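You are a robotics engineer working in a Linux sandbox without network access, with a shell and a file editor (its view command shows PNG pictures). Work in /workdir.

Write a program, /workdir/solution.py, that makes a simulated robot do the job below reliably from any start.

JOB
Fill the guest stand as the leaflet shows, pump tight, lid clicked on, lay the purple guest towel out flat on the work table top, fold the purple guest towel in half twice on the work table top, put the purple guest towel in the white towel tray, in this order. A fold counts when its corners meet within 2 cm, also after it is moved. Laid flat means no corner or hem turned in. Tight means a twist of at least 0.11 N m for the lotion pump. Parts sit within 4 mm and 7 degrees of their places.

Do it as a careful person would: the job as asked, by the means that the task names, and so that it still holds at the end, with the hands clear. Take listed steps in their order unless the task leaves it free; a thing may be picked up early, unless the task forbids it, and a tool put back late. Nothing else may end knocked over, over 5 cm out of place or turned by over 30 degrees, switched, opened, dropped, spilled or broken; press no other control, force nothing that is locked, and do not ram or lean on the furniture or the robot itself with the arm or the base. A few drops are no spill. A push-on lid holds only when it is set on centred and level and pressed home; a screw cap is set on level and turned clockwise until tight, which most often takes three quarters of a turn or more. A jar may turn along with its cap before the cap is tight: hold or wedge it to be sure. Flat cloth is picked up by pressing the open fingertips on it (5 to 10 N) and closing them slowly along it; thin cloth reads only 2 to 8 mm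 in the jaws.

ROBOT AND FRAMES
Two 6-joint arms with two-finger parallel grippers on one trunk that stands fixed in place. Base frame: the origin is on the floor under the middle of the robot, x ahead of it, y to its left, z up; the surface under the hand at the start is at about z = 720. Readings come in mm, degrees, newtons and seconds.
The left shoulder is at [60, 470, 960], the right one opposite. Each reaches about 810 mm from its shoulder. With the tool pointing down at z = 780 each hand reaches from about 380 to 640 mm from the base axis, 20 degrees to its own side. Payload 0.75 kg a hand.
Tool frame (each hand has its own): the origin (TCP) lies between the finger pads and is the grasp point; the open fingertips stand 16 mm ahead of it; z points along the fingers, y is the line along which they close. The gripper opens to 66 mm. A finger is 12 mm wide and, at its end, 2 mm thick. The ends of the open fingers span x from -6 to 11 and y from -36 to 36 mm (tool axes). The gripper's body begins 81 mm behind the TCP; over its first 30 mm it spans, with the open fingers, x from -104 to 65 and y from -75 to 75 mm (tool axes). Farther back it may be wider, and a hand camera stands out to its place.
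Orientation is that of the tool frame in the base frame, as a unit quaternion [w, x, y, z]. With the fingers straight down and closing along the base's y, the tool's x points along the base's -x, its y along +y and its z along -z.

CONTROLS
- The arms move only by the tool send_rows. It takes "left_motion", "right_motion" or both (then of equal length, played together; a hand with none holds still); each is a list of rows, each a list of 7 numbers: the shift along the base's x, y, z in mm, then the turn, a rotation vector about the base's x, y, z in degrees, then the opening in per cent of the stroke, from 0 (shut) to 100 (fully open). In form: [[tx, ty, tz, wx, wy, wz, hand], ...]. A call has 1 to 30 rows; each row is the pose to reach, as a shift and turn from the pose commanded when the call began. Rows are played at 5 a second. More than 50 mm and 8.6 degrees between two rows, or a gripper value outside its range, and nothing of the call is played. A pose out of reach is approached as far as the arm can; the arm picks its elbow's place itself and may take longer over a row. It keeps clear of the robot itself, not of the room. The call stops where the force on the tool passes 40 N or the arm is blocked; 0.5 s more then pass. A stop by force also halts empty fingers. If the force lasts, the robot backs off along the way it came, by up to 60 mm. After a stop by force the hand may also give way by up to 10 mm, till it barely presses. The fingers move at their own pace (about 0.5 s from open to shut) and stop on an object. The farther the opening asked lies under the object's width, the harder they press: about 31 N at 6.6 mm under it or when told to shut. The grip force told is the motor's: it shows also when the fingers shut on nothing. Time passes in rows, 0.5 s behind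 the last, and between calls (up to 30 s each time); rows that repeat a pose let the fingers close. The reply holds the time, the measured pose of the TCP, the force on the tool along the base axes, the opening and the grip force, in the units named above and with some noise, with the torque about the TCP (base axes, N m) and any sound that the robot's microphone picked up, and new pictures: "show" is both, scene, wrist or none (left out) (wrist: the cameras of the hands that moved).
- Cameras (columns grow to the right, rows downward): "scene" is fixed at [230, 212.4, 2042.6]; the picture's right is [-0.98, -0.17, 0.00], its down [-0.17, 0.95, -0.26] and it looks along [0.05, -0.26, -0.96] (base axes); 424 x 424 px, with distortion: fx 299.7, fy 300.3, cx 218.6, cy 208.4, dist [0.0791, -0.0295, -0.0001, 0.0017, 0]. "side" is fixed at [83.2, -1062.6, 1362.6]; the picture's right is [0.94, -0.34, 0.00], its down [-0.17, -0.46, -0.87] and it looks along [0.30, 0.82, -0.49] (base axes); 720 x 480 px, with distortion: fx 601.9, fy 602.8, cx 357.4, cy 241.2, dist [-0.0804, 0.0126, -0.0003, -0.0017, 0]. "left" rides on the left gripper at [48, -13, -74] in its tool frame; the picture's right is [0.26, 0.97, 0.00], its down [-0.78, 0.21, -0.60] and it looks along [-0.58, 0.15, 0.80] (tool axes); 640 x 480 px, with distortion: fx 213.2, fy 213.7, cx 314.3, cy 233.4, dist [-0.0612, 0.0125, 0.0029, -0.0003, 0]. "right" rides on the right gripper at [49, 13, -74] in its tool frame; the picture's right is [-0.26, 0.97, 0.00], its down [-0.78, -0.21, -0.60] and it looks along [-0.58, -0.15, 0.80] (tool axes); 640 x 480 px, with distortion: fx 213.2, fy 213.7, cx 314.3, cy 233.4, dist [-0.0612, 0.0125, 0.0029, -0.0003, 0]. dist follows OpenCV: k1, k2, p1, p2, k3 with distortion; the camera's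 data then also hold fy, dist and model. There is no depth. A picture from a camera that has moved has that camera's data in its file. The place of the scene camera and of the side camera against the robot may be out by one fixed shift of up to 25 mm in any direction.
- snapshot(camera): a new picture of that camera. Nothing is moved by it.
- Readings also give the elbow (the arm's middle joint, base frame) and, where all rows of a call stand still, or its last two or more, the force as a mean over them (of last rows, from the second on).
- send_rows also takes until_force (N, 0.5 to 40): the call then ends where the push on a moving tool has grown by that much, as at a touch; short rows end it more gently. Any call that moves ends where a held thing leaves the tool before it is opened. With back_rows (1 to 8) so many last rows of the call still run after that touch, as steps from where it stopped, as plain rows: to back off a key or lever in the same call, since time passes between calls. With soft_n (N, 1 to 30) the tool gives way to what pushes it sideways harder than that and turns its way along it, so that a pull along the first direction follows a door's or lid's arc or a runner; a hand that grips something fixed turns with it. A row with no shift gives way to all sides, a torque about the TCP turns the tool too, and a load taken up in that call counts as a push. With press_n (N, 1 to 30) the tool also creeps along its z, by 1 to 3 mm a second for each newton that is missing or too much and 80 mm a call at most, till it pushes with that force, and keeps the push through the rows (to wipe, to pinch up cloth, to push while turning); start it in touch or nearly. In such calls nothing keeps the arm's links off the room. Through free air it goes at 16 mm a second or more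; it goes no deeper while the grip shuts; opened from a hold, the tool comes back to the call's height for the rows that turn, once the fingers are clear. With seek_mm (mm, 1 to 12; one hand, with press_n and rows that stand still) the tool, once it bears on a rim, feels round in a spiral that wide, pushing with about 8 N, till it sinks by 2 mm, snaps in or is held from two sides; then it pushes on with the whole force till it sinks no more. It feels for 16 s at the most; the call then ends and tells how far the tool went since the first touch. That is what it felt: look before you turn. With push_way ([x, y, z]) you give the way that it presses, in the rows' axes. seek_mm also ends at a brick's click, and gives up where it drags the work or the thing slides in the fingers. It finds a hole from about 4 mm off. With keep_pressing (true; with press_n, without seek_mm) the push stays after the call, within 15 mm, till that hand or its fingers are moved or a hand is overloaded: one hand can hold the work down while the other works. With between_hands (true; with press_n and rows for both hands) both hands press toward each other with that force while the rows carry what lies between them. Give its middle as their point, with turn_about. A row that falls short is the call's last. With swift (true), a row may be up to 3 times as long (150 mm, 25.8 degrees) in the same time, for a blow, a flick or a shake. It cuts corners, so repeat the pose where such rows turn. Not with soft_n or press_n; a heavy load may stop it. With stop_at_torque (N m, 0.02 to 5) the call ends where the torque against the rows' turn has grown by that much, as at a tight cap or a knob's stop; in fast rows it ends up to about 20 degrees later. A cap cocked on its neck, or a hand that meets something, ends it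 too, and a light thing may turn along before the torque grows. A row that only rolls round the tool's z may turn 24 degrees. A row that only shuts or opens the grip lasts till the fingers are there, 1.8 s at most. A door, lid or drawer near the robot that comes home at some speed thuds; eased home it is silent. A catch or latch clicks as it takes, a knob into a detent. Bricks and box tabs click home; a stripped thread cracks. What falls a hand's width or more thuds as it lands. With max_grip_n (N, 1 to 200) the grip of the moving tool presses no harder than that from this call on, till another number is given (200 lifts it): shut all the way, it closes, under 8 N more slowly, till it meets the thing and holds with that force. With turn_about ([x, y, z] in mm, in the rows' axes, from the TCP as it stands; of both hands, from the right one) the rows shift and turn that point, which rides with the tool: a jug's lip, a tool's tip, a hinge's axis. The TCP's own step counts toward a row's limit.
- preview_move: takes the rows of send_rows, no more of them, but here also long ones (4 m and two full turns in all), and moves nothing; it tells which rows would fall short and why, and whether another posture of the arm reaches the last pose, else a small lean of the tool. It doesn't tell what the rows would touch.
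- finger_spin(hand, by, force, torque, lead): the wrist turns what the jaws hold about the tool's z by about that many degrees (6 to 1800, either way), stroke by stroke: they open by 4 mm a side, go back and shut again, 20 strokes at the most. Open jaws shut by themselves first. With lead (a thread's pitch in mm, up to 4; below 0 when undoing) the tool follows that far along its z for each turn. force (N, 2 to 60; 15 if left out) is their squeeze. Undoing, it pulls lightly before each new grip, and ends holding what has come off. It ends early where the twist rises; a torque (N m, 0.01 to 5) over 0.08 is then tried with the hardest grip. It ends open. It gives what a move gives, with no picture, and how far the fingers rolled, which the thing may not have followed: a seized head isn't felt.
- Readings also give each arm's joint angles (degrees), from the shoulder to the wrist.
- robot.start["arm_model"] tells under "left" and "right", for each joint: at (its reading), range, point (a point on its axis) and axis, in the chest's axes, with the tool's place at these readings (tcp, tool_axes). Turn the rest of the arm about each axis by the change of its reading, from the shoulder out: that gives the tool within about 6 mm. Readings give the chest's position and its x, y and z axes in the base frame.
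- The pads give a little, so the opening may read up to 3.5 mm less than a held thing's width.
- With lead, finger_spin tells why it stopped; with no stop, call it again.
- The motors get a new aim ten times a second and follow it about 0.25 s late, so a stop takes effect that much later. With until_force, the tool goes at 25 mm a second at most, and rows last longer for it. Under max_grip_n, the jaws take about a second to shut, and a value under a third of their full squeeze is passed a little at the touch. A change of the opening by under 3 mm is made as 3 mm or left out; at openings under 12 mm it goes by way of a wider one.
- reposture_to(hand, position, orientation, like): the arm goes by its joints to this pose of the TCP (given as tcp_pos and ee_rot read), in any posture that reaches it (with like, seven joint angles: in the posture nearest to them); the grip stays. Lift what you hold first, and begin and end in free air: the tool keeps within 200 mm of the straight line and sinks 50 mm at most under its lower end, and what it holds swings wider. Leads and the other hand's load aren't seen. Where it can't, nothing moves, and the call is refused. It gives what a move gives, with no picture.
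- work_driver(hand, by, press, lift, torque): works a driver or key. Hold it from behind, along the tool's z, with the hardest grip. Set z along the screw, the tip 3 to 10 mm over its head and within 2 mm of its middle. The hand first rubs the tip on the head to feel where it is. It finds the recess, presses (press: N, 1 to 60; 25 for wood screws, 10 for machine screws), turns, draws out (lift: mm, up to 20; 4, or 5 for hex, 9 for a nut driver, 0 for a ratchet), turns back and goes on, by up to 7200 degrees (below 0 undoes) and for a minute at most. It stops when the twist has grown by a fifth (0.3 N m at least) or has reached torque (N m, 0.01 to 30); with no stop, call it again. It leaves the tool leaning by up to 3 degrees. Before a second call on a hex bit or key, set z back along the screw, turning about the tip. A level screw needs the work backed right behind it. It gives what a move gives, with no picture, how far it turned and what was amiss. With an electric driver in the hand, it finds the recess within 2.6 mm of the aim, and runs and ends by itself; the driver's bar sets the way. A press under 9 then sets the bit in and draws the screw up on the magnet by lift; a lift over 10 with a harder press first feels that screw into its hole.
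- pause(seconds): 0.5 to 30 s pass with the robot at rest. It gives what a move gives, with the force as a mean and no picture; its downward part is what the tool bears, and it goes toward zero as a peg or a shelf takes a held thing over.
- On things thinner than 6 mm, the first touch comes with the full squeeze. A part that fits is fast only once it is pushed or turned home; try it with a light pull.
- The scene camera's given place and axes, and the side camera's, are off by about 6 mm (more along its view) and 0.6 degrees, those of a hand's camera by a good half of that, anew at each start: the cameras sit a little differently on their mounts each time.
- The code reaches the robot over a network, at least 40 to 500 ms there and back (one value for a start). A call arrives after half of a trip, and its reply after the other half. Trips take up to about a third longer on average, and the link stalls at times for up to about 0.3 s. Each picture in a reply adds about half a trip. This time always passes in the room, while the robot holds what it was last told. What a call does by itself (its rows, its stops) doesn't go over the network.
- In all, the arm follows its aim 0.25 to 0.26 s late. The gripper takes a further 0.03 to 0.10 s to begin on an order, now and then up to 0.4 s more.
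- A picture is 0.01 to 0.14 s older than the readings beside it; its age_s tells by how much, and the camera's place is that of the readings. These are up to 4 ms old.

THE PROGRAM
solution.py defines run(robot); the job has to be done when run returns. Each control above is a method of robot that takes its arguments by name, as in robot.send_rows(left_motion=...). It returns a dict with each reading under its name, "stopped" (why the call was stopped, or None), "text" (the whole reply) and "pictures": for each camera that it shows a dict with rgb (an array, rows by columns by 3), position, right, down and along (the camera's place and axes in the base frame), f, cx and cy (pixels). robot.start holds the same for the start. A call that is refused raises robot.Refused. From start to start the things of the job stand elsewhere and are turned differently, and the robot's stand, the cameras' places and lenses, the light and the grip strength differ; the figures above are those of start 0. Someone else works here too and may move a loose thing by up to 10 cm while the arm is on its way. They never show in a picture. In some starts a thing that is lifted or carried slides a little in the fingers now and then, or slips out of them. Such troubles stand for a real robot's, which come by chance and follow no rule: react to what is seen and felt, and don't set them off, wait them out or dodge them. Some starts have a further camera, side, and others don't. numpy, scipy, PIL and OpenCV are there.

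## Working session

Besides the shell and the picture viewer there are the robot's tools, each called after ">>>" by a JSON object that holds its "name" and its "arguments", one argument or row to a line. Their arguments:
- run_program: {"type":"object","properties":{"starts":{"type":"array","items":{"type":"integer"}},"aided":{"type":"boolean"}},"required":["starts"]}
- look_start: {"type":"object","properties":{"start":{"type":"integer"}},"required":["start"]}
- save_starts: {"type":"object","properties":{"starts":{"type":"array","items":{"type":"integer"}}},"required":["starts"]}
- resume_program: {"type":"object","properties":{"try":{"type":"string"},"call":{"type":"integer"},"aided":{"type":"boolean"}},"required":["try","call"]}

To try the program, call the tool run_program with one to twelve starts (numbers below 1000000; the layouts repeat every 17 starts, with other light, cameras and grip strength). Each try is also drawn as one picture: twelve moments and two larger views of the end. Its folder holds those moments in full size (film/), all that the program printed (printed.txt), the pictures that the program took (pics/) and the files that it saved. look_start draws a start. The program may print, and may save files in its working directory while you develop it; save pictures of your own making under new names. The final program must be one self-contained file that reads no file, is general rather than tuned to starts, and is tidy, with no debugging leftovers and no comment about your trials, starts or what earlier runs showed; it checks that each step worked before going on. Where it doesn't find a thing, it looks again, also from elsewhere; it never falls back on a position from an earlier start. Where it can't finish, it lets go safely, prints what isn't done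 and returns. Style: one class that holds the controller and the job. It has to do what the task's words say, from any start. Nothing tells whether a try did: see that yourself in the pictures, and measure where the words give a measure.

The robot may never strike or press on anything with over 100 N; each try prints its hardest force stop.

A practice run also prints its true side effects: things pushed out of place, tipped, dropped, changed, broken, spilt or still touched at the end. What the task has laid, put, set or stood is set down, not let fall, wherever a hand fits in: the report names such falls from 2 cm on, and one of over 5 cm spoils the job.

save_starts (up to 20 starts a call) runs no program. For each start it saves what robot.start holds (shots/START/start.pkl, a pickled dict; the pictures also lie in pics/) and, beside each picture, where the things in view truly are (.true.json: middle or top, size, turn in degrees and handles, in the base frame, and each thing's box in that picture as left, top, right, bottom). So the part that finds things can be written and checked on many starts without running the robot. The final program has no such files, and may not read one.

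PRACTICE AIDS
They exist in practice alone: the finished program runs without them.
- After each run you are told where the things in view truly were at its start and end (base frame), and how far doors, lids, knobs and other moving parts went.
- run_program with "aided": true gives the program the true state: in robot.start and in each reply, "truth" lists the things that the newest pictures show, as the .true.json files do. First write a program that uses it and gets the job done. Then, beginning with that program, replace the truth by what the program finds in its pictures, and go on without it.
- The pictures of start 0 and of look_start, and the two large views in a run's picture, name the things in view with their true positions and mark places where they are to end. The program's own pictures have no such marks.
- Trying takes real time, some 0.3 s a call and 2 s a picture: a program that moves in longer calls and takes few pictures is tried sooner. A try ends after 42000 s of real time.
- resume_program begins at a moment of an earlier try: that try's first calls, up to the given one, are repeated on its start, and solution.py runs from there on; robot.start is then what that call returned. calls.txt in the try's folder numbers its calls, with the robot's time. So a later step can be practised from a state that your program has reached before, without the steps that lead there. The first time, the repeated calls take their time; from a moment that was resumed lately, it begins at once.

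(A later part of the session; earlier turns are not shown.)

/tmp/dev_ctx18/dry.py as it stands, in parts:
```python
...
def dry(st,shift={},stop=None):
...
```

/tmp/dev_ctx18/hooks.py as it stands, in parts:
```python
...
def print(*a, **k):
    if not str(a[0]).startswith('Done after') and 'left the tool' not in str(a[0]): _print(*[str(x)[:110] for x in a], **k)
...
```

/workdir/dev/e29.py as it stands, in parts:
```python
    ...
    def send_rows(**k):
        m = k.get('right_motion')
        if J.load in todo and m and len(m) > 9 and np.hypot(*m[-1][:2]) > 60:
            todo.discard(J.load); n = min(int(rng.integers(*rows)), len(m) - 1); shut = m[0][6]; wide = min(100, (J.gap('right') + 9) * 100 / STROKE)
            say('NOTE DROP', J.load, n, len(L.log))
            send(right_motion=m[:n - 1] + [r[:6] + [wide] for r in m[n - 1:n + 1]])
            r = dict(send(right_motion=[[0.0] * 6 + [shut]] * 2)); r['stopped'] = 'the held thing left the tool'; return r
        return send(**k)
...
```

```bash
cd /workdir/dev; sed -n 698,778p job_stand.py; sed -n 1,118p job_stand.py
```

```text
        print('The nozzle may not point to the front.')

    # ------------------------------------------------------------ the toothbrush

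    def find_brush(self):
        """The pose of the lying brush, and its covariance."""
        for view in self.views_of('right', self.board('blue tray')[:3, 3], 220):
            fits = [fit_round(THINGS['brush'], view, guess, [4, 4, 5, 1.5, 1.5, 4], self.cylinders())
                    for guess in brush_guesses(view, TABLE + 18)]
            pose, cov, share = max(fits, key=lambda fit: fit[2])
            say('  brush', share, pose[:3, 3], pose[:3, 2] * 57.3)
            if share > 0.75:
                return pose, cov
        raise Trouble('the toothbrush was not found')

    def brush_grasp(self, lying, skip=()):
        """A slanting grip on the handle, rolled about it as far as the hand needs for room."""
        left = unit(np.cross([0, 0, 1], lying[:3, 2]))
        axes = np.c_[lying[:3, 2], left, np.cross(lying[:3, 2], left)]
        point = apply(lying, [0, 0, THINGS['brush'].grip[1]])
        depth = 7.0 if point[2] > self.ground(point) + 10 else 10.0
        return self.roomiest([(abs(roll) / 5, tool_at(point, axes @ turn([roll, 0, 0]) @ tool_axes(0, -20), [3, 0, depth]))
                              for roll in range(-45, 46, 5)], 22, skip, squeeze=5)

    def pick_brush(self):
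        self.stands.pop('brush', None)
        for _ in range(5):
            lying, cov = self.find_brush()
            grasp = self.brush_grasp(lying, ['pot'])
            if self.room('right', grasp, 22, surface_of(self.cylinders(set(self.stands) - {'pot'}))) < 4:
                self.park('pot', lying)
                continue
            in_hand = inverse(grasp) @ lying
            self.travel('right', lifted(grasp @ frame([0, 0, -22]), 30), 30, show=True)
            for back in (22, 0):
                seen, cov, share = fit_round(THINGS['brush'], self.look('right'), lying, cov + np.diag([1, 1, 0.6, 0.3, 0.3, 0.5]) ** 2, self.cylinders())
                say('  brush', share, seen[:3, 3], seen[:3, 2] * 57.3)
                if share < 0.45:
                    break
                swing = np.degrees(np.cross(lying[:3, 2], seen[:3, 2]))
                lying = frame(seen[:3, 3], turn(swing) @ lying[:3, :3])
                grasp = lying @ inverse(in_hand)
                if back:
                    self.move('right', grasp @ frame([0, 0, -back]), 22, speed=60, show=True)
            else:
                self.settle('right', grasp @ frame([0, 0, -22]), 1.5)
                self.move('right', grasp, speed=30)
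                self.settle('right', grasp, 1.2, 2)
                self.grip({'right': 0}, 5)
                say('  closed', self.gap('right'), (inverse(self.pose('right')) @ lying)[:3, 3], in_hand[:3, 3])
                if abs(self.gap('right') - 10.5) < 3:
                    in_hand[[0, 2], 3] = (inverse(self.pose('right')) @ lying)[[0, 2], 3]
                    self.take_load('brush', in_hand)
                    return self.move('right', lifted(self.pose('right'), 30), speed=50, show=True)
                self.grip({'right': 22})
            self.move('right', [self.pose('right') @ frame([0, 0, -22]), lifted(self.pose('right') @ frame([0, 0, -22]), 30)])
        raise Trouble('the toothbrush could not be picked up')

    def stand_brush(self):
        """Turn the brush upright and lower it into its socket."""
        self.pick_brush()
        self.see_load(self.look('right'))

        def seat():
            return self.where('socket') + [0, 0, SOCKET[2] - SOCKET_DEPTH]

        self.travel('right', tool_at(seat() + [-15, -25, 130], tool_axes(60, 10)), speed=100, show=True)
        self.see_load(self.look('right'))
        self.travel('right', self.holding(seat() + [-25, -45, SOCKET_DEPTH + 25], 60), speed=100, show=True)
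        self.see_load(self.look('right'))
        heading = self.carry(seat(), SOCKET_DEPTH + 12, ['socket'], (45, 60, 75))
        self.insert(seat, SOCKET_DEPTH, heading, force=0, probe=2.5)
        self.empty.discard('socket')
        self.move('right', self.pose('right'))
        self.load = None
        self.note('brush', seat())
        self.grip({'right': 26}, 4)
        back = self.pose('right') @ frame([0, 0, -45])
        self.move('right', [back, lifted(back, 120), tool_at(seat() + [-20, -35, 200], tool_axes(heading), PAD)], speed=100)

    def over_brush(self, heading, rise, shift=(0.0, 0.0), ahead=0.0):

    # ------------------------------------------------------------ where the things are

    def where(self, name):
        """The middle of a thing's foot."""
        board, point = self.stands[name]
        return apply(self.board(board), point)

    def note(self, name, point):
        board = 'stand' if self.over('stand', point) else 'blue tray'
        self.stands[name] = board, apply(inverse(self.board(board)), point)

    def over(self, board, points, margin=0.0):
        return (np.abs(apply(inverse(self.board(board)), points)[..., :2]) < np.add(BOARDS[board][:2], margin)).all(-1)

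    def ground(self, points):
        """The height of what a thing would stand on at these points."""
        return TABLE + np.where(self.over('stand', points), STAND_TOP, np.where(self.over('blue tray', points), TRAY_FLOOR, 0))

    def cylinders(self, skip=()):
        """All that stands about, as upright cylinders (x, y, radius, foot, top)."""
        out = []
        for name in self.stands:
            if name not in skip and name != self.load:
                x, y, z = self.where(name)
                solids = FIXTURES.get(name) or THINGS[name].solids
                out += [(x, y, radius, z + foot, z + top) for radius, foot, top in solids]
        return out

    def load_mask(self, view):
        """Where the thing in the hand hides the room."""
        mask = np.zeros_like(view.hidden)
        if self.load in THINGS and view.hand == 'right':
            for radius, foot, top in THINGS[self.load].solids:
                points = apply(self.in_hand, surface_of([(0, 0, radius + 1.5, foot, top)]))
                pixels = project(view.pic, self.mount['right'], points)
                cv2.fillConvexPoly(mask, cv2.convexHull(np.round(pixels).astype(np.int32)), 1)
        return mask

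    def check(self, name, view, foot=None):
        """Fit a standing thing near foot, or near where it was; gives its foot and how well it fits."""
        foot = self.where(name) if foot is None else foot
        others = self.cylinders([name])
        pose, _, share = fit_round(THINGS[name], view, frame(foot), [4, 4, 0.6, 0.2, 0.2, 0.1], others, hidden=view.covered)
        return pose[:3, 3], share * (tint_share(THINGS[name], view, pose, others) > 0.25)

    def search(self, name, view, middle, span):
        """Search a view for a standing thing within span of middle; tells whether it was found."""
        steps = np.arange(-span, span, 3.0)
        feet = np.stack(np.meshgrid(middle[0] + steps, middle[1] + steps, TABLE), -1).reshape(-1, 3)
        feet[:, 2] = self.ground(feet) + PUMP_FOOT * (name == 'pump')
        for x, y, radius, _, _ in self.cylinders([name, 'holder']):
            feet = feet[np.hypot(feet[:, 0] - x, feet[:, 1] - y) > radius + THINGS[name].solids[0][0] - 6]
        if name == 'pump':
            feet = feet[self.over('blue tray', feet, -10)]
        guesses = round_guesses(THINGS[name], view, feet, 5) if len(feet) else []
        fits = [(score, *self.check(name, view, foot)) for score, foot in guesses]
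        _, foot, share = max(fits, key=lambda fit: fit[2] + 0.5 * fit[0], default=(0, None, 0))
        if share > 0.45:
            self.note(name, foot)
        return share > 0.45

    def look_down(self, hand, point, height=270.0, heading=0.0):
        """Take a view from over point, or from as near to there as the arm reaches."""
        out = turn([0, 0, self.bearing(hand, point)])
        for lean, outward, back in ((-10, 0, 0), (0, 0, 30), (0, 10, 70), (0, 25, 130), (0, 35, 200)):
            axes = turn(-outward * out[:, 1]) @ tool_axes(heading, lean)
            goal = tool_at(np.r_[point[:2], TABLE + height] - back * out[:, 0], axes, self.mount[hand][:3, 3])
            goal[0, 3] = max(goal[0, 3], PEDESTAL[0] + 70)
            while self.room(hand, goal, STROKE, self.obstacles()) < 15:
                goal = lifted(goal, 10)
            if self.room_in_joints(hand, goal) > 4:
                break
        self.travel(hand, goal, STROKE, show=True)
        return self.look(hand)

    def views_of(self, hand, point, first=270):
        """Views of a place, from one side after another."""
        for x, y, height, heading in ((0, 0, first, 0), (-20, -40, 290, 30), (-20, 50, 290, -30), (50, 0, 340, 0), (0, 0, 230, 60)):
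            yield self.look_down(hand, np.add(point[:2], [x, y]), height, heading)

    def locate_board(self, hand, name, point):
        self.known.discard(name)
        if not any(self.find_board(view, name) for view in self.views_of(hand, point)):
            raise Trouble(f'the {name} was not found')

    def locate(self, name, point, span=130, height=270):
        """Find a standing thing anew, in ever wider circles round point; gives the view that showed it."""
        for count, view in enumerate(self.views_of('right', point, height)):
            if self.search(name, view, point, span + 25 * count):
                return view
        self.astray[name] = point
        raise Trouble(f'the {name} was not found')

    def survey(self):
        """Find the tray, the stand and all that is to go onto it."""
        view = self.look('right')
        self.stand_by('left')
        for name, ahead in (('blue tray', 0), ('stand', 150)):
            if not self.find_board(view, name):
                self.locate_board('right', name, self.pose('right')[:2, 3] + [ahead, 0])
        self.note('socket', apply(self.board('stand'), SOCKET * [1, 1, 0]))
        for board, names in (('stand', ['lid']), ('blue tray', ['mug', 'flask', 'soap', 'dish', 'pot', 'pump'])):
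            view = self.look_down('right', self.board(board)[:3, 3])
            for name in [name for name in names if not self.search(name, view, self.board(board)[:3, 3], 130)]:
                self.locate(name, self.board(board)[:3, 3], 220)
        self.note('holder', self.where('pump') - [0, 0, PUMP_FOOT])

    # ------------------------------------------------------------ keeping clear

    def joints_at(self, hand, goal):
        """Like joints_for, but in the arm's usual posture whatever its present one."""
        bearing, side = self.bearing(hand, apply(goal, WRIST)), -SIDE[hand]
        return self.joints_for(hand, goal, np.array([side * bearing, 25, 80, 0, 70, side * wrap(bearing - heading_of(goal))]))

    def room_in_joints(self, hand, goal):
        """How far, in degrees, the joints stay from their limits with the tool at goal; negative if out of reach."""
        return self.joints_at(hand, goal)[1]
```

```bash
cd /workdir/dev; cat job_base.py
```

```text
# ---------------------------------------------------------------- the job

class Trouble(Exception):
    """A step that could not be done."""


class Job:
    """Drives both arms, keeps an estimate of where they and the things are, and does the job.

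    The estimate is a Kalman filter. Per arm it holds six joint offsets, a shift and a small error
    that changes with posture; per board (the stand and the trays) its place and turn on the table."""

    DRIFT = np.array([1.0, 1.0, 1.0, 0.25, 0.25, 0.25])
    PLAY, CREEP = 0.1, 0.01
    CROWDED = 'the arm would meet the other arm'
    PATIENCE = 9000.0    # seconds after which no step is begun again

    def __init__(self, robot):
        self.robot, self.reply = robot, robot.start
        self.arm = {hand: arm_of(robot.start, hand) for hand in HANDS}
        self.q = {hand: self.arm[hand]['at'] for hand in HANDS}
        self.opening = {hand: STROKE for hand in HANDS}
        self.part = {'left': np.arange(15), 'right': 15 + np.arange(15)}
        self.part.update({name: 30 + 3 * k + np.arange(3) for k, name in enumerate(BOARDS)})
        self.state, self.cov = np.zeros(39), np.eye(39)
        self.known, self.empty = set(), {'dish', 'flask', 'mug', 'socket'}
        self.table = {hand: np.array([200.0, 160, 100]) for hand in HANDS}
        self.trail = {hand: TRAIL.copy() for hand in HANDS}
        self.trail_cov = {hand: TRAIL_SPREAD[:, None] ** 2 * np.diag([2, 1, 1, 1]) for hand in HANDS}
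        self.aim, self.goal, self.stands, self.load, self.in_hand = {}, {}, {}, None, None
        self.mount, self.fresh, self.heard = {}, dict(robot.start['pictures']), ''
        self.adrift, self.astray, self.taken_at, self.as_taken = set(), {}, None, None
        self.hem, self.fold, self.near_misses, self.chance = [], None, 0, np.random.default_rng(0)
        for hand in HANDS:
            self.first_guess(hand)
            self.take(robot.start, hand)
            self.guess_aim(hand)
            self.fit_mount(hand, robot.start['pictures'][hand])

    # ------------------------------------------------------------ where the hands are

    def first_guess(self, hand):
        """The joints may be off by degrees, but over the table the tool's place is off by millimetres only."""
        arm = self.arm[hand]
        q, _ = arm_joints(arm, frame([440, 250 if hand == 'left' else -300, 820], tool_axes()), arm['at'], 30)
        mix = np.eye(15)
        mix[6:9, :6] = -arm_pose(arm, q)[1][:3]
        spread = np.r_[[1.8] * 6, [3.5] * 3, self.DRIFT]
        self.cov[np.ix_(self.part[hand], self.part[hand])] = mix @ np.diag(spread ** 2) @ mix.T

    def reading(self, hand):
        w, x, y, z = self.reply[hand + '_ee_rot']
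        return frame(self.reply[hand + '_tcp_pos'], Rotation.from_quat([x, y, z, w]).as_matrix())

    def take(self, reply, hand):
        self.reply = reply
        q, _ = arm_joints(self.arm[hand], self.reading(hand), np.array(reply[hand + '_joint angles'])[JOINTS])
        kept, drift = np.exp(-np.linalg.norm(q - self.q[hand]) / 60), self.part[hand][9:]
        self.state[drift] *= kept
        self.cov[drift] *= kept
        self.cov[:, drift] *= kept
        self.cov[drift, drift] += (1 - kept ** 2 + self.PLAY * (kept < 0.999)) * self.DRIFT ** 2
        self.cov[range(30, 39), range(30, 39)] += self.CREEP * np.tile([1, 1, 0.1], 3) * (kept < 0.999)
        self.trail_cov[hand][:, 0, 0] += 0.002 * (kept < 0.999) + 0.25 * (1 - kept) ** 2
        self.q[hand] = q

    def error_rows(self, hand, q):
        """The rows that give, from the state, how far the tool lies from its reading at q."""
        rows = np.zeros((6, len(self.state)))
        rows[:, self.part[hand]] = np.c_[arm_pose(self.arm[hand], q)[1], np.eye(6, 3), np.eye(6)]
        return rows

    def pose(self, hand, q=None):
        """Where the tool truly is, now or at the readings q."""
        q = self.q[hand] if q is None else q
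        return nudged(arm_pose(self.arm[hand], q)[0], self.error_rows(hand, q) @ self.state)

    def joints_for(self, hand, goal, q=None):
        """The readings at which the tool truly is at goal, and the room they leave to their limits."""
        q = self.q[hand] if q is None else q
        for _ in range(2):
            error = self.error_rows(hand, q) @ self.state
            q, room = arm_joints(self.arm[hand], nudged(goal, -error), q)
        return q, room

    def gap(self, hand):
        return self.reply[hand + '_opening']

    def push(self, hand):
        """How hard the hand presses down, in newtons."""
        return self.reply.get(hand + '_mean force', self.reply[hand + '_force'])[2]

    # ------------------------------------------------------------ moving

    def call(self, control, **arguments):
        """Use a control and take in its readings; gives why the robot stopped, or None."""
        reply = getattr(self.robot, control)(**arguments)
        self.fresh = dict(reply.get('pictures') or {})
        self.heard += ''.join(line for line in reply['text'].splitlines() if line.startswith('heard'))
        for hand in HANDS:
            self.take(reply, hand)
        stopped = reply['stopped'] or next((why for why in (self.CROWDED, 'out of reach') if why in reply['text']), None)
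        if stopped:
            say('  STOP', len(self.robot.log), reply['stopped'], extra(reply))
            for hand in (hand for hand in HANDS if hand + '_motion' in arguments):
                self.guess_aim(hand)
                self.adrift.add(hand)
        return stopped

    def glide(self, paths, openings=None, speed=150.0, show=False, touch=False, pressed=False, **options):
        """Move hands through lists of true poses, together; returns why the robot stopped, or None.

        While a joint moves it is commanded ahead by as much as it trails, which is learnt on the way.
        With touch the path may end inside something, which the soft arm then presses on; pressed paths
        go on from where the last one ended and are commanded as they are."""
        paths = {hand: [self.goal[hand] if pressed else self.pose(hand)] + list(np.reshape(path, (-1, 4, 4)))
                 for hand, path in paths.items()}
        legs = np.array([[offset(b, a) for a, b in zip(path, path[1:])] for path in paths.values()])
        legs = np.maximum(np.linalg.norm(legs[..., :3], axis=2) / speed, np.linalg.norm(legs[..., 3:], axis=2) / 36)
        knots = np.r_[0, np.cumsum(legs.max(0) + 1e-3)]
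        count = int(np.ceil(5 * knots[-1] + min(2.0, 10 * knots[-1])))
        pace = np.minimum(np.minimum(np.arange(count) + 1, count - np.arange(count)), 3.0)
        times = knots[-1] * np.cumsum(pace) / pace.sum()
        commands, ends, sizes = {}, {}, dict(self.opening)
        for hand, path in paths.items():
            q, way, aims = self.q[hand], np.zeros(6), [self.aim[hand]]
            for pose in along_path(path, knots, times):
                before, q = q, within_range(self.arm[hand], self.joints_for(hand, pose, q)[0])
                way = np.clip(way + (q - before) / 0.08, -1, 1) * (not pressed)
                aims.append(self.aim_for(hand, q, way))
            ends[hand], self.goal[hand] = (aims[-1], way, self.aim_for(hand, q, 0 * way)), self.pose(hand, q)
            commands[hand] = [arm_pose(self.arm[hand], aim)[0] for aim in aims + [ends[hand][2]]]
        self.opening.update(openings or {})
        for rows in np.array_split(np.arange(1, count + 2), count // 28 + 1):
            motions = {}
            for hand in paths:
                size = np.interp(rows, [0, count], [sizes[hand], self.opening[hand]]) * 100 / STROKE
                motions[hand + '_motion'] = self.rows_for([commands[hand][k] for k in np.r_[rows[0] - 1, rows]], size)
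            stopped = self.call('send_rows', show='wrist' if show and rows[-1] > count else 'none', **motions, **options)
            if stopped:
                return stopped
        for hand, (aim, way, self.aim[hand]) in ends.items():
            if touch or pressed:
                continue
            miss = np.inf if hand in self.adrift else np.linalg.norm(offset(self.goal[hand], self.pose(hand))[:3])
            self.adrift.discard(hand)
            if miss < 14:
                self.learn_trail(hand, aim, way)
            if miss > 7:
                self.guess_aim(hand)
        return None

    def aim_for(self, hand, q, way):
        """The command under which the joints come to q, moving this way."""
        return q + (trail_terms(self.arm[hand], q, way) * self.trail[hand]).sum(1)

    def learn_trail(self, hand, aim, way):
        """Learn from where the joints have stopped; an offset means that the command is not where it was thought to be."""
        terms, cov = trail_terms(self.arm[hand], self.q[hand], way), self.trail_cov[hand]
        for j in np.flatnonzero(np.abs(way) > 0.99):
            gain = cov[j] @ terms[j] / (terms[j] @ cov[j] @ terms[j] + 0.14 ** 2)
            self.trail[hand][j] += gain * np.clip(aim[j] - self.q[hand][j] - terms[j] @ self.trail[hand][j], -1.5, 1.5)
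            cov[j] -= np.outer(gain, terms[j] @ cov[j])
        self.aim[hand] = self.aim[hand] - self.trail[hand][:, 0]
        self.trail[hand] = np.clip(self.trail[hand], TRAIL - 2.5 * TRAIL_SPREAD, TRAIL + 2.5 * TRAIL_SPREAD) * [0, 1, 1, 1]

    def guess_aim(self, hand):
        """The robot has chosen the command itself; take it to be the one under which the arm rests where it does."""
        self.aim[hand], self.goal[hand] = self.aim_for(hand, self.q[hand], np.zeros(6)), self.pose(hand)

    @staticmethod
    def rows_for(poses, sizes):
        """Rows that lead from the first pose through the others, within the limits on a row's length and turn."""
        rows, last = [], poses[0]
        for pose, size in zip(poses[1:], sizes):
            step = offset(pose, last)
            last = nudged(last, step / max(1.0, np.linalg.norm(step[:3]) / 49, np.linalg.norm(step[3:]) / 8.4))
            rows.append([*offset(last, poses[0]).tolist(), float(size)])
        return rows

    def move(self, hand, path, opening=None, **options):
        return self.glide({hand: path}, None if opening is None else {hand: opening}, **options)

    def settle(self, hand, goal, within=0.6, tries=4):
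        """Correct the hand until it is at goal."""
        for _ in range(tries):
            error = offset(goal, self.pose(hand))
            if np.linalg.norm(error * [1, 1, 0.5, 1, 1, 0.5]) < within:
                break
            self.move(hand, goal, speed=40)

    def grip(self, openings, rows=3):
        """Change the hands' openings over so many rows, with the arms still."""
        motions = {hand + '_motion': [[0.0] * 6 + [float(s) * 100 / STROKE]
                                      for s in np.r_[np.linspace(self.opening[hand], size, rows + 1)[1:], size]]
                   for hand, size in openings.items()}
        self.opening.update(openings)
        self.call('send_rows', **motions)

    # ------------------------------------------------------------ looking

    def fit_mount(self, hand, pic):
        """Find the camera's true place on the hand from the edges of the fingers."""
        given, edges = inverse(self.reading(hand)) @ camera_pose(pic), finger_edges(self.gap(hand))
        dark = np.ones(len(edges), bool), np.tile([-1.0, 0, 0], (len(edges), 1))
        change = fit_edges(lab_image(pic['rgb']), lambda x: project(pic, nudged(given, x), edges), lambda x, c: dark,
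                           np.zeros(6), [2.5] * 3 + [0.3] * 3, [24, 14, 8, 4, 2])[0]
        self.mount[hand] = nudged(given, change)

    def look(self, hand):
        """A view from the hand's camera, with the estimate brought up to date from the boards in it."""
        pic = self.fresh.pop(hand, None) or self.robot.snapshot(camera=hand)['pictures'][hand]
        view = SimpleNamespace(pic=pic, lab=lab_image(pic['rgb']), cam=self.pose(hand) @ self.mount[hand],
                               hidden=finger_mask(pic, self.mount[hand], self.gap(hand)), hand=hand)
        colour = table_colour(pic, view.cam, view.hidden)
        if colour is not None:
            self.table[hand] = colour
        view.tint = tint_of(pic['rgb'], self.table[hand])
        view.covered = view.hidden | self.load_mask(view)
        for name in sorted(self.known):
            self.sight(view, name)
        return view

    def board(self, name):
        return board_pose(self.state[self.part[name]])

    def fit_board(self, view, name, state, cov):
        """Fit a board's outline in a view; gives the new state and covariance, the share of its edges
        that were found and how many those are."""
        rows = np.r_[self.error_rows(view.hand, self.q[view.hand]), np.eye(len(state))[self.part[name]]]
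        start, spread = rows @ state, rows @ cov @ rows.T
        read = arm_pose(self.arm[view.hand], self.q[view.hand])[0]

        def camera(x):
            return inverse(board_pose(x[6:])) @ nudged(read, x[:6]) @ self.mount[view.hand]

        chords, contrast = board_outline(name, camera(start)[:3, 3], self.empty)
        pixels = project(view.pic, camera(start), chords[:, 0])
        free = ~blocked(apply(board_pose(start[6:]), chords[:, 0]), view.cam[:3, 3], self.cylinders()) & \
            (np.linalg.norm(chords[:, 0] - camera(start)[:3, 3], axis=1) < 480)
        shown = free & (sample(1 - view.covered, pixels, cv2.BORDER_CONSTANT) > 0)
        if shown.sum() < 30:
            return state, cov, 0.0, 0
        doubt = np.sqrt(sum((project(view.pic, camera(start + 0.1 * e), chords[shown, 0]) - pixels[shown]) ** 2
                            for e in np.linalg.cholesky(spread).T).sum(1)) / 0.1
        reaches = [r for r in (30, 20, 12, 8) if r < 4 * np.median(doubt)] + [5, 3]
        x, left, seen, miss = fit_edges(view.lab, lambda x: project(view.pic, camera(x), chords),
                                        lambda x, c: (free & (sample(view.covered, c[:, 0]) == 0), contrast),
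                                        start, spread, reaches)
        if seen.sum() < 30:
            return state, cov, 0.0, 0
        gain = cov @ rows.T @ np.linalg.inv(spread)
        found = miss[seen] < 1.0
        return state + gain @ (x - start), cov - gain @ (spread - left) @ gain.T, found.mean(), found.sum()

    def adopt(self, view, state, cov):
        self.state, self.cov = state, (cov + cov.T) / 2
        view.cam = self.pose(view.hand) @ self.mount[view.hand]

    def sight(self, view, name):
        """Update the estimate from a board; where it fits poorly, the arm or the board may have shifted."""
        state, cov, share, found = self.fit_board(view, name, self.state, self.cov)
        if found and share < 0.75:
            wider, loose = self.cov.copy(), np.r_[self.part[view.hand][9:], self.part[name]]
            wider[loose, loose] += np.r_[3 * self.DRIFT, 2.5, 2.5, 0.8] ** 2
            again = self.fit_board(view, name, self.state, wider)
            if again[2] > share + 0.12:
                state, cov, share, found = again
        if share > 0.55:
            self.adopt(view, state, cov)
        elif found:
            self.find_board(view, name, 0.75, 70)

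    def find_board(self, view, name, least=0.6, edges=30):
        """Search a view for a board, wherever it stands; tells whether it was found."""
        part, fits = self.part[name], []
        for guess in board_guesses(name, view):
            state, cov = self.state.copy(), self.cov.copy()
            state[part], cov[part], cov[:, part] = guess, 0, 0
            cov[part, part] = np.array([20.0, 20.0, 6.0]) ** 2
            fits.append(self.fit_board(view, name, state, cov))
        state, cov, share, found = max(fits, key=lambda fit: fit[3])
        if share < least or found < edges:
            return False
        self.adopt(view, state, cov)
        self.known.add(name)
        return True
```

```bash
cd /workdir; cat > solution.py <<'E'
import numpy as np
def short(t): return ' | '.join(l for l in t.splitlines() if not l.startswith(('left','chest')))
def run(robot):
    print('START', short(robot.start['text']))
    print({k:v for k,v in robot.start.items() if k.startswith('right')})
    for d in ([0,0,5],[0,0,20],[5,0,0],[5,0,5],[10,0,20],[0,-8,15],[0,8,15],[-5,0,0]):
        r=robot.preview_move(right_motion=[[d[0]*s,d[1]*s,d[2]*s,0,0,0,0] for s in (0.2,1)])
        print('PREVIEW',d,short(r['text'])[:500])
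    for rows in ([[0,0,1,0,0,0,0],[0,0,3,0,0,0,0]],[[3,0,3,0,0,0,0],[6,0,8,0,0,0,0]],[[0,0,5,0,0,0,0],[0,0,15,0,0,0,0]],[[0,0,20,0,0,0,0],[0,0,40,0,0,0,0]]):
        r=robot.send_rows(right_motion=rows); print('SEND',rows,r['stopped'],short(r['text'])[:900])
E
```

```text
(no output)
```

>>> {"name": "resume_program", "arguments": {
  "try": "067_start225",
  "call": 168
}}

```text
start 225: the program ran to its end; ended at 364 s after 12 calls; force stops 0; side effects: guest pot is still touched; picture: runs/068_start225/film.png
truly, at the start (base frame, mm): guest stand middle [460.0, -390.0, 745.0], turned -90.0 degrees; round soap dish middle [309.0, -333.0, 739.0], turned -85.0 degrees; round rose soap middle [244.0, -338.0, 736.0], turned -85.0 degrees; tooth mug middle [316.0, -406.0, 763.0], turned -85.0 degrees; guest toothbrush middle [217.0, -432.0, 736.0], turned 5.0 degrees; lotion flask middle [250.0, -395.0, 763.0], turned -85.0 degrees; cotton wool pot middle [260.0, -455.0, 745.0], turned -85.0 degrees; lotion pump middle [314.0, -488.0, 759.0], turned -85.0 degrees; wooden pot lid middle [428.0, -442.0, 756.0], turned -90.0 degrees; purple guest towel middle [376.0, -70.0, 739.0], its own corners [[294.0, 19.0, 724.0], [369.0, -93.0, 723.0], [294.0, -180.0, 723.0], [506.0, -42.0, 723.0]], 30% lying open; work table top top [550.0, -38.0, 720.0], turned -90.0 degrees; guest towel tray top [352.0, 260.0, 725.0], turned -85.0 degrees; toiletries tray middle [268.0, -412.0, 745.0], turned -85.0 degrees; white towel tray middle [352.0, 260.0, 735.0], turned -85.0 degrees
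truly, at the end (base frame, mm): guest stand middle [461.0, -390.0, 745.0], turned -90.0 degrees; round soap dish middle [309.0, -333.0, 739.0], turned -85.0 degrees; round rose soap middle [244.0, -338.0, 736.0], turned -85.0 degrees; tooth mug middle [490.0, -392.0, 768.0], turned -86.0 degrees; guest toothbrush middle [217.0, -432.0, 736.0], turned 5.0 degrees; lotion flask middle [491.0, -319.0, 768.0], turned 76.0 degrees; cotton wool pot middle [259.0, -483.0, 812.0], turned -85.0 degrees; lotion pump middle [486.0, -319.0, 795.0], turned -91.0 degrees; wooden pot lid middle [321.0, -443.0, 737.0], turned -41.0 degrees; purple guest towel middle [376.0, -70.0, 739.0], its own corners [[294.0, 19.0, 724.0], [369.0, -93.0, 723.0], [294.0, -180.0, 723.0], [506.0, -42.0, 723.0]], 30% lying open; work table top top [550.0, -38.0, 720.0], turned -90.0 degrees; guest towel tray top [352.0, 260.0, 725.0], turned -85.0 degrees; toiletries tray middle [268.0, -412.0, 745.0], turned -85.0 degrees; white towel tray middle [352.0, 260.0, 735.0], turned -85.0 degrees; damp guest towel middle [402.0, -822.0, 775.0], its own corners [[493.0, -791.0, 763.0], [394.0, -736.0, 763.0], [244.0, -914.0, 763.0], [499.0, -928.0, 764.0]], 49% lying open; muddy handkerchief middle [47.0, -782.0, 761.0], its own corners [[167.0, -702.0, 761.0], [-26.0, -662.0, 761.0], [-67.0, -857.0, 761.0], [126.0, -897.0, 761.0]], 100% lying open
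w 1: the arm would meet the robot's body; short by 3.0 mm and 0.0 degrees)", "right joints allow a turn about the tool's z of": [0.0, 0.0]}
PREVIEW [0, 0, 5] every row is in reach
PREVIEW [0, 0, 20] every row is in reach
PREVIEW [5, 0, 0] every row is in reach
PREVIEW [5, 0, 5] every row is in reach
PREVIEW [10, 0, 20] every row is in reach
PREVIEW [0, -8, 15] every row is in reach
PREVIEW [0, 8, 15] every row is in reach
PREVIEW [-5, 0, 0] right hand would fall short: row 2 (row 2: the arm would meet the robot's body; short by 5.0 mm and 0.0 degrees; no clear posture reaches the last pose from here; it does with the tool turned by [-10.0, 10.0, 5.0] degrees about the base axes)
SEND [[0, 0, 1, 0, 0, 0, 0], [0, 0, 3, 0, 0, 0, 0]] None time: 361.2 | right_tcp_pos: [254.0, -498.1, 761.2] | right_ee_rot: [0.173, -0.681, 0.692, 0.166] | right_force: [2.5, -1.1, -6.2] | right_wrist_torque: [-0.19, -0.09, -0.1] | right_opening: 44.6 | right_finger_force: 31.2 | right_joint angles: [-32.2, 17.6, 0.0, 147.2, 41.1, 37.5, -159.1] | right_elbow: [184.9, -549.1, 1228.0] | right joints allow a turn about the tool's z of: [160.0, 0.0]
SEND [[3, 0, 3, 0, 0, 0, 0], [6, 0, 8, 0, 0, 0, 0]] None time: 362.2 | right_tcp_pos: [254.5, -495.9, 769.0] | right_ee_rot: [0.17, -0.676, 0.697, 0.171] | right_force: [-2.2, 0.0, -4.9] | right_wrist_torque: [-0.19, -0.11, -0.08] | right_opening: 44.6 | right_finger_force: 32.1 | right_joint angles: [-31.7, 15.8, 0.0, 147.1, 39.5, 39.2, -155.7] | right_elbow: [178.0, -542.9, 1232.0] | right joints allow a turn about the tool's z of: [210.0, -20.0]
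SEND [[0, 0, 5, 0, 0, 0, 0], [0, 0, 15, 0, 0, 0, 0]] None time: 363.2 | right_tcp_pos: [256.2, -496.5, 783.9] | right_ee_rot: [0.172, -0.675, 0.697, 0.169] | right_force: [-0.9, 0.2, -6.2] | right_wrist_torque: [-0.19, -0.09, -0.1] | right_opening: 44.6 | right_finger_force: 31.3 | right_joint angles: [-31.6, 12.1, 0.0, 147.0, 37.0, 42.1, -152.2] | right_elbow: [163.1, -534.1, 1241.1] | right joints allow a turn about the tool's z of: [260.0, -20.0]
SEND [[0, 0, 20, 0, 0, 0, 0], [0, 0, 40, 0, 0, 0, 0]] None time: 364.2 | right_tcp_pos: [255.9, -495.6, 823.7] | right_ee_rot: [0.172, -0.675, 0.697, 0.17] | right_force: [-2.2, 0.9, -5.0] | right_wrist_torque: [-0.15, -0.11, -0.12] | right_opening: 44.6 | right_finger_force: 31.3 | right_joint angles: [-31.5, 2.6, 0.0, 146.3, 31.5, 50.7, -144.2] | right_elbow: [122.0, -507.9, 1257.0] | right joints allow a turn about the tool's z of: [320.0, -30.0]
```

```bash
cd /workdir; cp final_v2.py solution.py
```

```text
(no output)
```

```bash
cd /workdir/dev; sed -n 168,232p job_stand.py; echo ...; sed -n 440,530p job_stand.py
```

```text
    def roomiest(self, poses, opening, skip, rise=60.0, squeeze=0.0):
        """Of (cost, pose) pairs for the right hand, the reachable pose with most room, at and above it; it may lack squeeze at worst."""
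        points = self.obstacles(skip)
        rooms = [min(self.room('right', lifted(pose, up), opening, points) for up in (0, 15, 30)) for _, pose in poses]
        order = np.argsort([cost - min(room, 14) for room, (cost, _) in zip(rooms, poses)])
        for least, margin in ((np.clip(max(rooms, default=0) - 2, 0, 4), 9), (0, 3), (-squeeze, 3)):
            for k in order:
                if rooms[k] > least and all(self.room_in_joints('right', lifted(poses[k][1], up)) > margin for up in (-5, rise)):
                    return poses[k][1]
        raise Trouble('there is no room for the hand')

    # ------------------------------------------------------------ picking up and setting down

    def lean_for(self, point):
        """How far the tool has to lean outward to reach point with ease, and to keep off the standing brush."""
        tall = self.obstacles()
        tall = tall[(tall[:, 2] > TABLE + 120) & (tall[:, 0] > PEDESTAL[0])]
        for lean in (0, 8, 16, 24):
            poses = [tool_at(point, tool_axes(heading, lean), PAD) for heading in range(10, 51, 10)]
            if self.room_in_joints('right', poses[0]) > 7 and max(self.room('right', pose, 40, tall) for pose in poses) > 13:
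                return lean
        return 30

    def pick(self, name, goal, headings=HEADINGS):
        """Take a standing thing between the fingers and lift it a little, held so that it can be set down at goal."""
        thing = THINGS[name]
        (width, height), top = thing.grip, max(solid[2] for solid in thing.solids)
        opening = min(STROKE, max(width + 16, 36))
        for _ in range(3):
            foot = self.where(name)
            lean = max(self.lean_for(point + [0, 0, height]) for point in (foot, goal))
            grasp = self.roomiest([(abs(heading - headings[0]) / 30, tool_at(foot + [0, 0, height], tool_axes(heading, lean), PAD))
                                   for heading in headings], opening, [name] + ['holder'] * (name == 'pump'))
            self.travel('right', lifted(grasp, top - height + 30), opening, show=True)
            for rise in (top - height + 8, 0):
                seen, share = self.check(name, self.look('right'))
                if share < 0.4 or np.linalg.norm(seen - foot) > 8:
                    break
                self.note(name, seen)
                grasp = tool_at(np.r_[seen[:2], foot[2] + height], grasp[:3, :3], PAD)
                if rise:
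                    self.move('right', lifted(grasp, rise), speed=60, show=True)
            else:
                self.settle('right', lifted(grasp, top - height + 8), 1.5)
                self.move('right', grasp, speed=40, until_force=12)
                if self.pose('right')[2, 3] < grasp[2, 3] + 4.5 and self.close_on(grasp, width):
                    in_hand = inverse(self.pose('right')) @ frame(self.where(name))
                    in_hand[1, 3] *= 0.3
                    return self.take_load(name, in_hand)
                self.grip({'right': opening})
            self.move('right', lifted(self.pose('right'), top - height + 10))
            self.locate(name, foot)
        self.astray[name] = self.where(name)
        raise Trouble(f'the {name} could not be picked up')

    def close_on(self, grasp, width):
        """Close the fingers at grasp; tells whether they have met something that wide."""
        self.settle('right', grasp, 1.5, 2)
        self.grip({'right': max(0.0, width - 20)}, 6)
        return abs(self.gap('right') + 1.5 - width) < 4

    def take_load(self, name, in_hand):
        self.load, self.in_hand, self.as_taken, self.taken_at = name, in_hand, in_hand, self.pose('right')

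...
        return apply(self.board('stand'), [*WELLS[well][:2], STAND_TOP - WELL_DEPTH + height])

    def seat(self, name):
        """Stand a thing in its well."""
        self.pick(name, self.place_of(name))
        heading = self.carry(self.place_of(name), WELL_DEPTH + 12)
        self.insert(lambda: self.place_of(name), WELL_DEPTH, heading, straight={'dish': 0, 'pot': 4}.get(name, 2))
        self.empty.discard(name)
        self.let_go()
        self.confirm(name)

    def confirm(self, name):
        """See that a thing which has just been let go stands in its place."""
        place = self.place_of(name)
        foot, share = self.check(name, self.look('right'), place)
        say('check', name, foot - place, round(share, 2), rel(self.robot, name))
        if share > 0.4 and np.linalg.norm(foot - place) < 2.5:
            return self.note(name, (foot + place) / 2)
        foot, share = self.check(name, self.look_down('right', place - [40, 0, 0], 240), self.place_of(name))
        say('check again', foot - self.place_of(name), round(share, 2))
        if (share < 0.3 or np.linalg.norm(foot - self.place_of(name)) > 5) and name != 'lid':
            raise Trouble(f'the {name} is not in its place')
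        self.note(name, self.place_of(name))

    def spare_spot(self, name, brush=None):
        """A free spot of the tray for a thing, clear of the lying brush and of the hand that is to take it.

        The far right is filled first; while the brush has not been looked for, the near side is left to it."""
        (radius, top), others = BULK[name], self.cylinders([name])
        nearest, farthest, grasp = -20, 72 - int(radius), None
        if brush is not None:
            nearest, grasp = -farthest, self.brush_grasp(brush, [name])
            others += [(x, y, 7, z, z) for x, y, z in apply(brush, [(0, 0, along) for along in range(0, 160, 10)])]
        spots = np.array([(x, y, TRAY_FLOOR) for x in range(nearest, farthest + 1, 3) for y in range(-72, 73, 3)])

        def room_at(p):
            gaps = [np.hypot(p[0] - x, p[1] - y) - r - radius for x, y, r, _, _ in others]
            if grasp is not None and min(gaps) > 0:
                gaps.append(self.room('right', grasp, 22, surface_of([(p[0], p[1], radius, p[2], p[2] + top)])))
            return min(*gaps, 9)

        places = apply(self.board('blue tray'), spots)
        return places[np.argmax([room_at(p) for p in places] + spots @ [0.04, -0.004, 0])]

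    def open_spot(self):
        """A spot on the table beside the stand, where a slanting hand has room."""
        return apply(self.board('stand'), [-10, 165, 0])

    def set_aside(self, spot):
        """Set the load down on spot as it was when it was taken; if it has tipped since, that levels it."""
        self.in_hand = self.as_taken
        heading = self.carry(spot, 16, headings=ALL_ROUND)
        self.settle('right', self.holding(spot + [0, 0, 8], heading), 2, 2)
        self.lower(self.pressing('right', spot, 3), heading)
        self.let_go()

    def put_back(self):
        """Return a load that cannot stand by itself to where it was taken from; the first try allows for its shift in the fingers."""
        goal, self.in_hand = self.taken_at @ self.as_taken @ inverse(self.in_hand), self.as_taken
        self.travel('right', lifted(goal, 50), speed=100)
        self.settle('right', lifted(goal, 50))
        self.move('right', goal, speed=40, until_force=12)
        self.load = None
        self.grip({'right': self.gap('right') + 14})
        self.move('right', lifted(self.pose('right'), 50), speed=70)

    def park(self, name, brush=None):
        """Set a thing aside on the tray."""
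        spot = self.spare_spot(name, brush)
        self.pick(name, spot)
        self.set_aside(spot)

    def lay_soap(self):
        self.pick('soap', self.place_of('soap'))
        heading = self.carry(self.place_of('soap'), 22, ['dish'])
        self.insert(lambda: self.place_of('soap'), 8, heading, 1.2)
        self.let_go()
        self.confirm('soap')

    def close_pot(self):
        """Set the lid on the pot and press it until it clicks."""
        self.pick('lid', self.place_of('lid'))

        def rim(rise=0.0):
            return self.where('pot') + [0, 0, BULK['pot'][1] + rise]

        heading, self.heard = self.carry(rim(), 14, ['pot']), ''
        for force in (14, 18, 22, 26):
            self.align(lambda: rim(7), heading, 1.2)
            self.hook(rim(), heading, 1)
            say('  lowered', self.load_foot()[2] - rim(-8)[2], self.load_foot() - rim(), self.heard)
```

View /workdir/runs/067_start234/film.png

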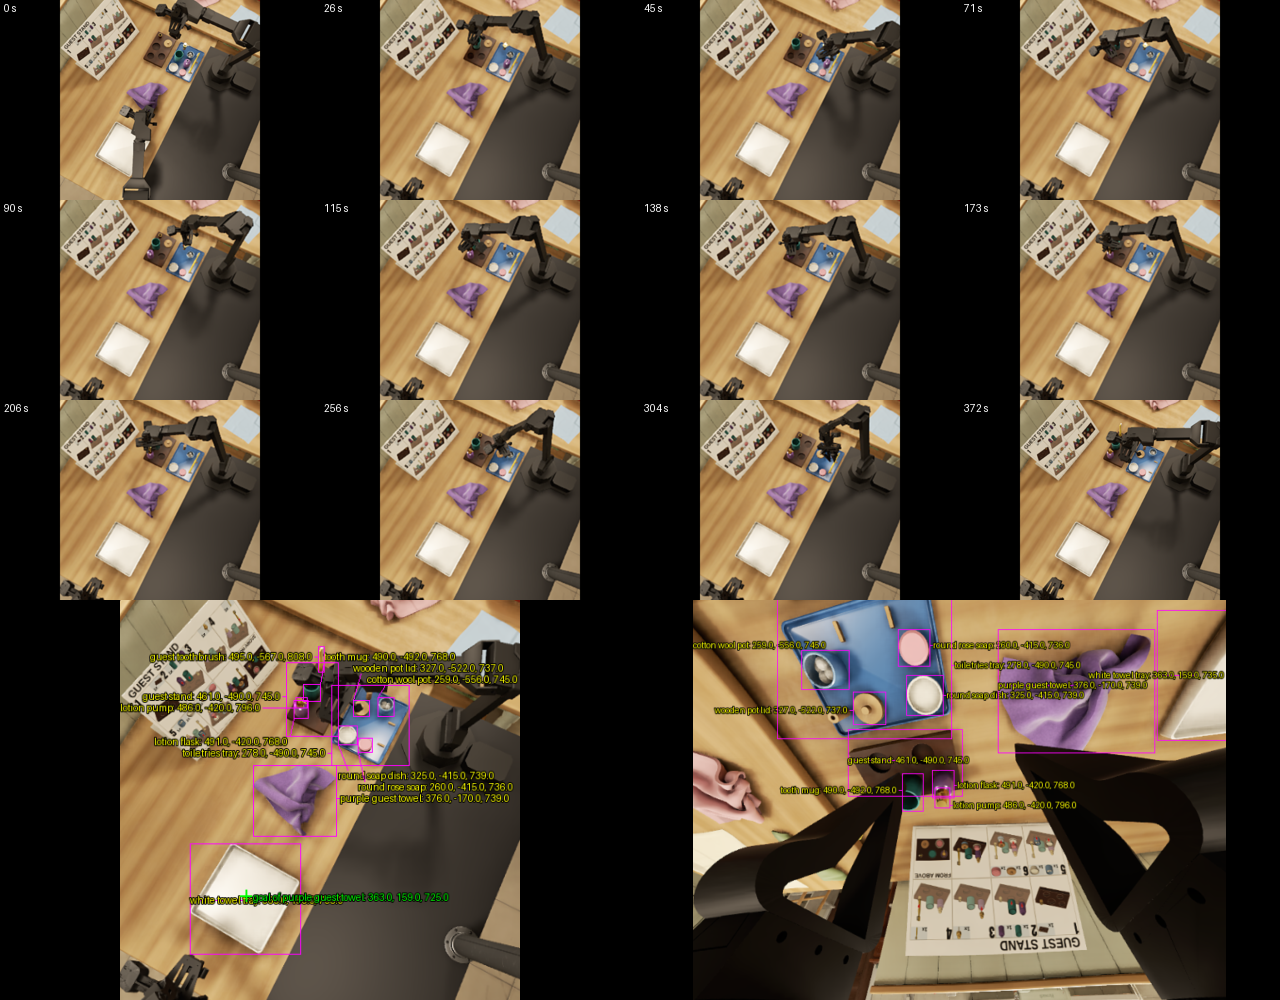

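```bash
cd /workdir; cmp solution.py final_v2.py && echo restored
cd dev; cat > t126.py <<'E'
from dry import *
dry(234%17,{'pot':np.array([-7,-23,0])})
dry(225%17,{'pot':np.array([0,-30,0])})
E
python t126.py; sed -n 232,330p job_stand.py
```

```text
restored
13 344 brush:j4=73 | pot:L8 | dish:clr-2 | lid:L7 | soap:p17
4 322 brush:j4=86 | pot:p14,clr2,L8 | dish:clr-2 | lid:L7

    def holds(self):
        return self.gap('right') > self.opening['right'] + 5

    def see_load(self, view):
        """Measure how the load lies in the fingers, also if it has slid or tipped; tells whether it was seen there."""
        thing, tool = THINGS[self.load], self.pose('right')
        if not self.holds():
            return False
        pose, pads = tool @ self.in_hand, apply(tool, PAD)
        lever = np.eye(6)
        lever[:3, 3:] = np.radians(np.cross(np.eye(3), pose[:3, 3] - pads)).T
        mix = lever @ np.kron(np.eye(2), tool[:3, :3]) * [1.5, 0.8, 1.5, 1.0, 2.0, 0.2]
        fits = [fit_round(thing, view, pose, mix @ mix.T * (0.05 if self.load == 'brush' else 1))]
        for slides, tips in (((4, -4, 8, -8, 12, -12, 17, -17), (0,)), ((0, 6, -6, 12), (-7, 7, -14, 14, -22, 22))):
            if max(fit[2] for fit in fits) < 0.62:
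                fits += [fit_round(thing, view, nudged(pose, lever @ np.r_[0, 0, -slide, tip * tool[:3, 1]]), mix @ mix.T)
                         for slide in slides for tip in tips]
        pose, _, share = max(fits, key=lambda fit: fit[2] + 0.06 * (fit is fits[0]))
        say('    load', len(fits), round(share, 2), (inverse(tool) @ pose)[:3, 3], turn_of(pose[:3, :3])[:2])
        if share > 0.4 and self.load == 'pump':
            x, y, z = pose[:3, 3]
            tip, _, seen = fit_round(TUBE, view, pose, [1.5, 1.5, 0.1, 0.1, 0.1, 0.1], [(x, y, 13.3, z + 33, z + 47.5)], (5, 3, 2))
            say('    tip', round(seen, 2), tip[:3, 3] - pose[:3, 3])
            if seen > 0.6:
                swing = np.degrees(np.cross(tip[:3, 3] - pose[:3, 3], pose[:3, 2]) / 45)
                pose = frame(tip[:3, 3], turn(swing) @ pose[:3, :3])
        if share > 0.4:
            self.in_hand = inverse(tool) @ pose
        return share > 0.4

    def holding(self, foot, heading):
        """The tool pose in which the load stands upright with its foot at foot."""
        axes = tool_axes(heading)
        up = axes @ self.in_hand[:3, 2]
        tilt = np.cross(up, [0, 0, 1])
        return tool_at(foot, turn(unit(tilt) * np.degrees(np.arccos(min(1.0, up[2])))) @ axes, self.in_hand[:3, 3])

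    def load_foot(self):
        return (self.pose('right') @ self.in_hand)[:3, 3]

    def align(self, target, heading, within, under=None):
        """Bring the load's foot to target(), by sight; under is the thing that it is to go onto."""
        for _ in range(6):
            view = self.look('right')
            if not self.see_load(view):
                raise Trouble(f'the {self.load} slipped')
            if under:
                foot, share = self.check(under, view)
                say('    under', round(share, 2), foot - self.where(under))
                if share > 0.3 and np.linalg.norm(foot - self.where(under)) < 3:
                    self.note(under, np.r_[foot[:2], self.where(under)[2]])
            goal, miss = self.holding(target(), heading), self.load_foot() - target()
            if self.room('right', goal, self.gap('right'), self.obstacles([under])) < -2 or self.room_in_joints('right', goal) < 0:
                raise Trouble(f'the {self.load} has tipped in the fingers')
            if np.hypot(*miss[:2]) < within and abs(miss[2]) < 2 and np.abs(offset(goal, self.pose('right'))[3:]).max() < 1:
                break
            if self.move('right', nudged(goal, np.r_[miss * 0.15, 0, 0, 0]), speed=40, show=True):
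                raise Trouble(f'the {self.load} could not be brought over its place')
        say('  aligned', _, miss)

    def carry(self, target, rise, skip=(), headings=HEADINGS):
        """Carry the load until its foot hovers by rise over target; gives the hand's heading."""
        poses = [(abs(heading) / 30, self.holding(target, heading)) for heading in headings]
        best = self.roomiest(poses, min(STROKE, self.gap('right') + 14), skip, rise + 25)
        self.travel('right', lifted(best, rise), speed=100, show=True)
        return next(heading for heading, (_, pose) in zip(headings, poses) if pose is best)

    def lower(self, foot, heading):
        """Lower the load toward foot, with the soft arm as a spring; gives how far above it the load has stayed."""
        self.move('right', self.holding(foot, heading), speed=25, touch=True)
        return self.load_foot()[2] - foot[2]

    def hook(self, rim, heading, side):
        """Tip the load, lower its near side past a rim, draw it against that, which centres it, and level it.

        side is 1 for a cap that goes over the rim and -1 for a foot that goes into it."""
        out, left = turn([0, 0, self.bearing('right', rim)])[:, :2].T

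        def pose(shift, rise, force, tilt):
            foot = self.pressing('right', rim + side * shift * out + [0, 0, rise], force)
            return tool_at(foot, turn(-tilt * left) @ self.holding(foot, heading)[:3, :3], self.in_hand[:3, 3])

        self.move('right', [pose(-4, 7, 0, 8), pose(-4, -1, 1, 8)], speed=25, touch=True)
        self.move('right', pose(2.5, -2, 1.5, 8), speed=15, touch=True)
        self.move('right', pose(1.5, -5.5, 2.5, -1), speed=10, touch=True, show=True)
        self.see_load(self.look('right'))

    def insert(self, place, depth, heading, within=0.7, under=None, force=2.5, probe=1.5, straight=8):
        """Lower the load onto place(), which lies by depth under the rim that it has to pass.

        The camera tells distance poorly, so further tries lie by probe nearer and farther;
        after so many straight tries the load is hooked in."""
        for count, shift in enumerate((0, -1, 1, 0, -2, 2, -1, 1)[:straight + 4]):
            def seat(rise=0.0):
                return place() + (count < straight) * shift * probe * turn([0, 0, heading])[:, 0] + [0, 0, rise]

            if count < straight:
                self.align(lambda: seat(depth + 4), heading, within, under)
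```

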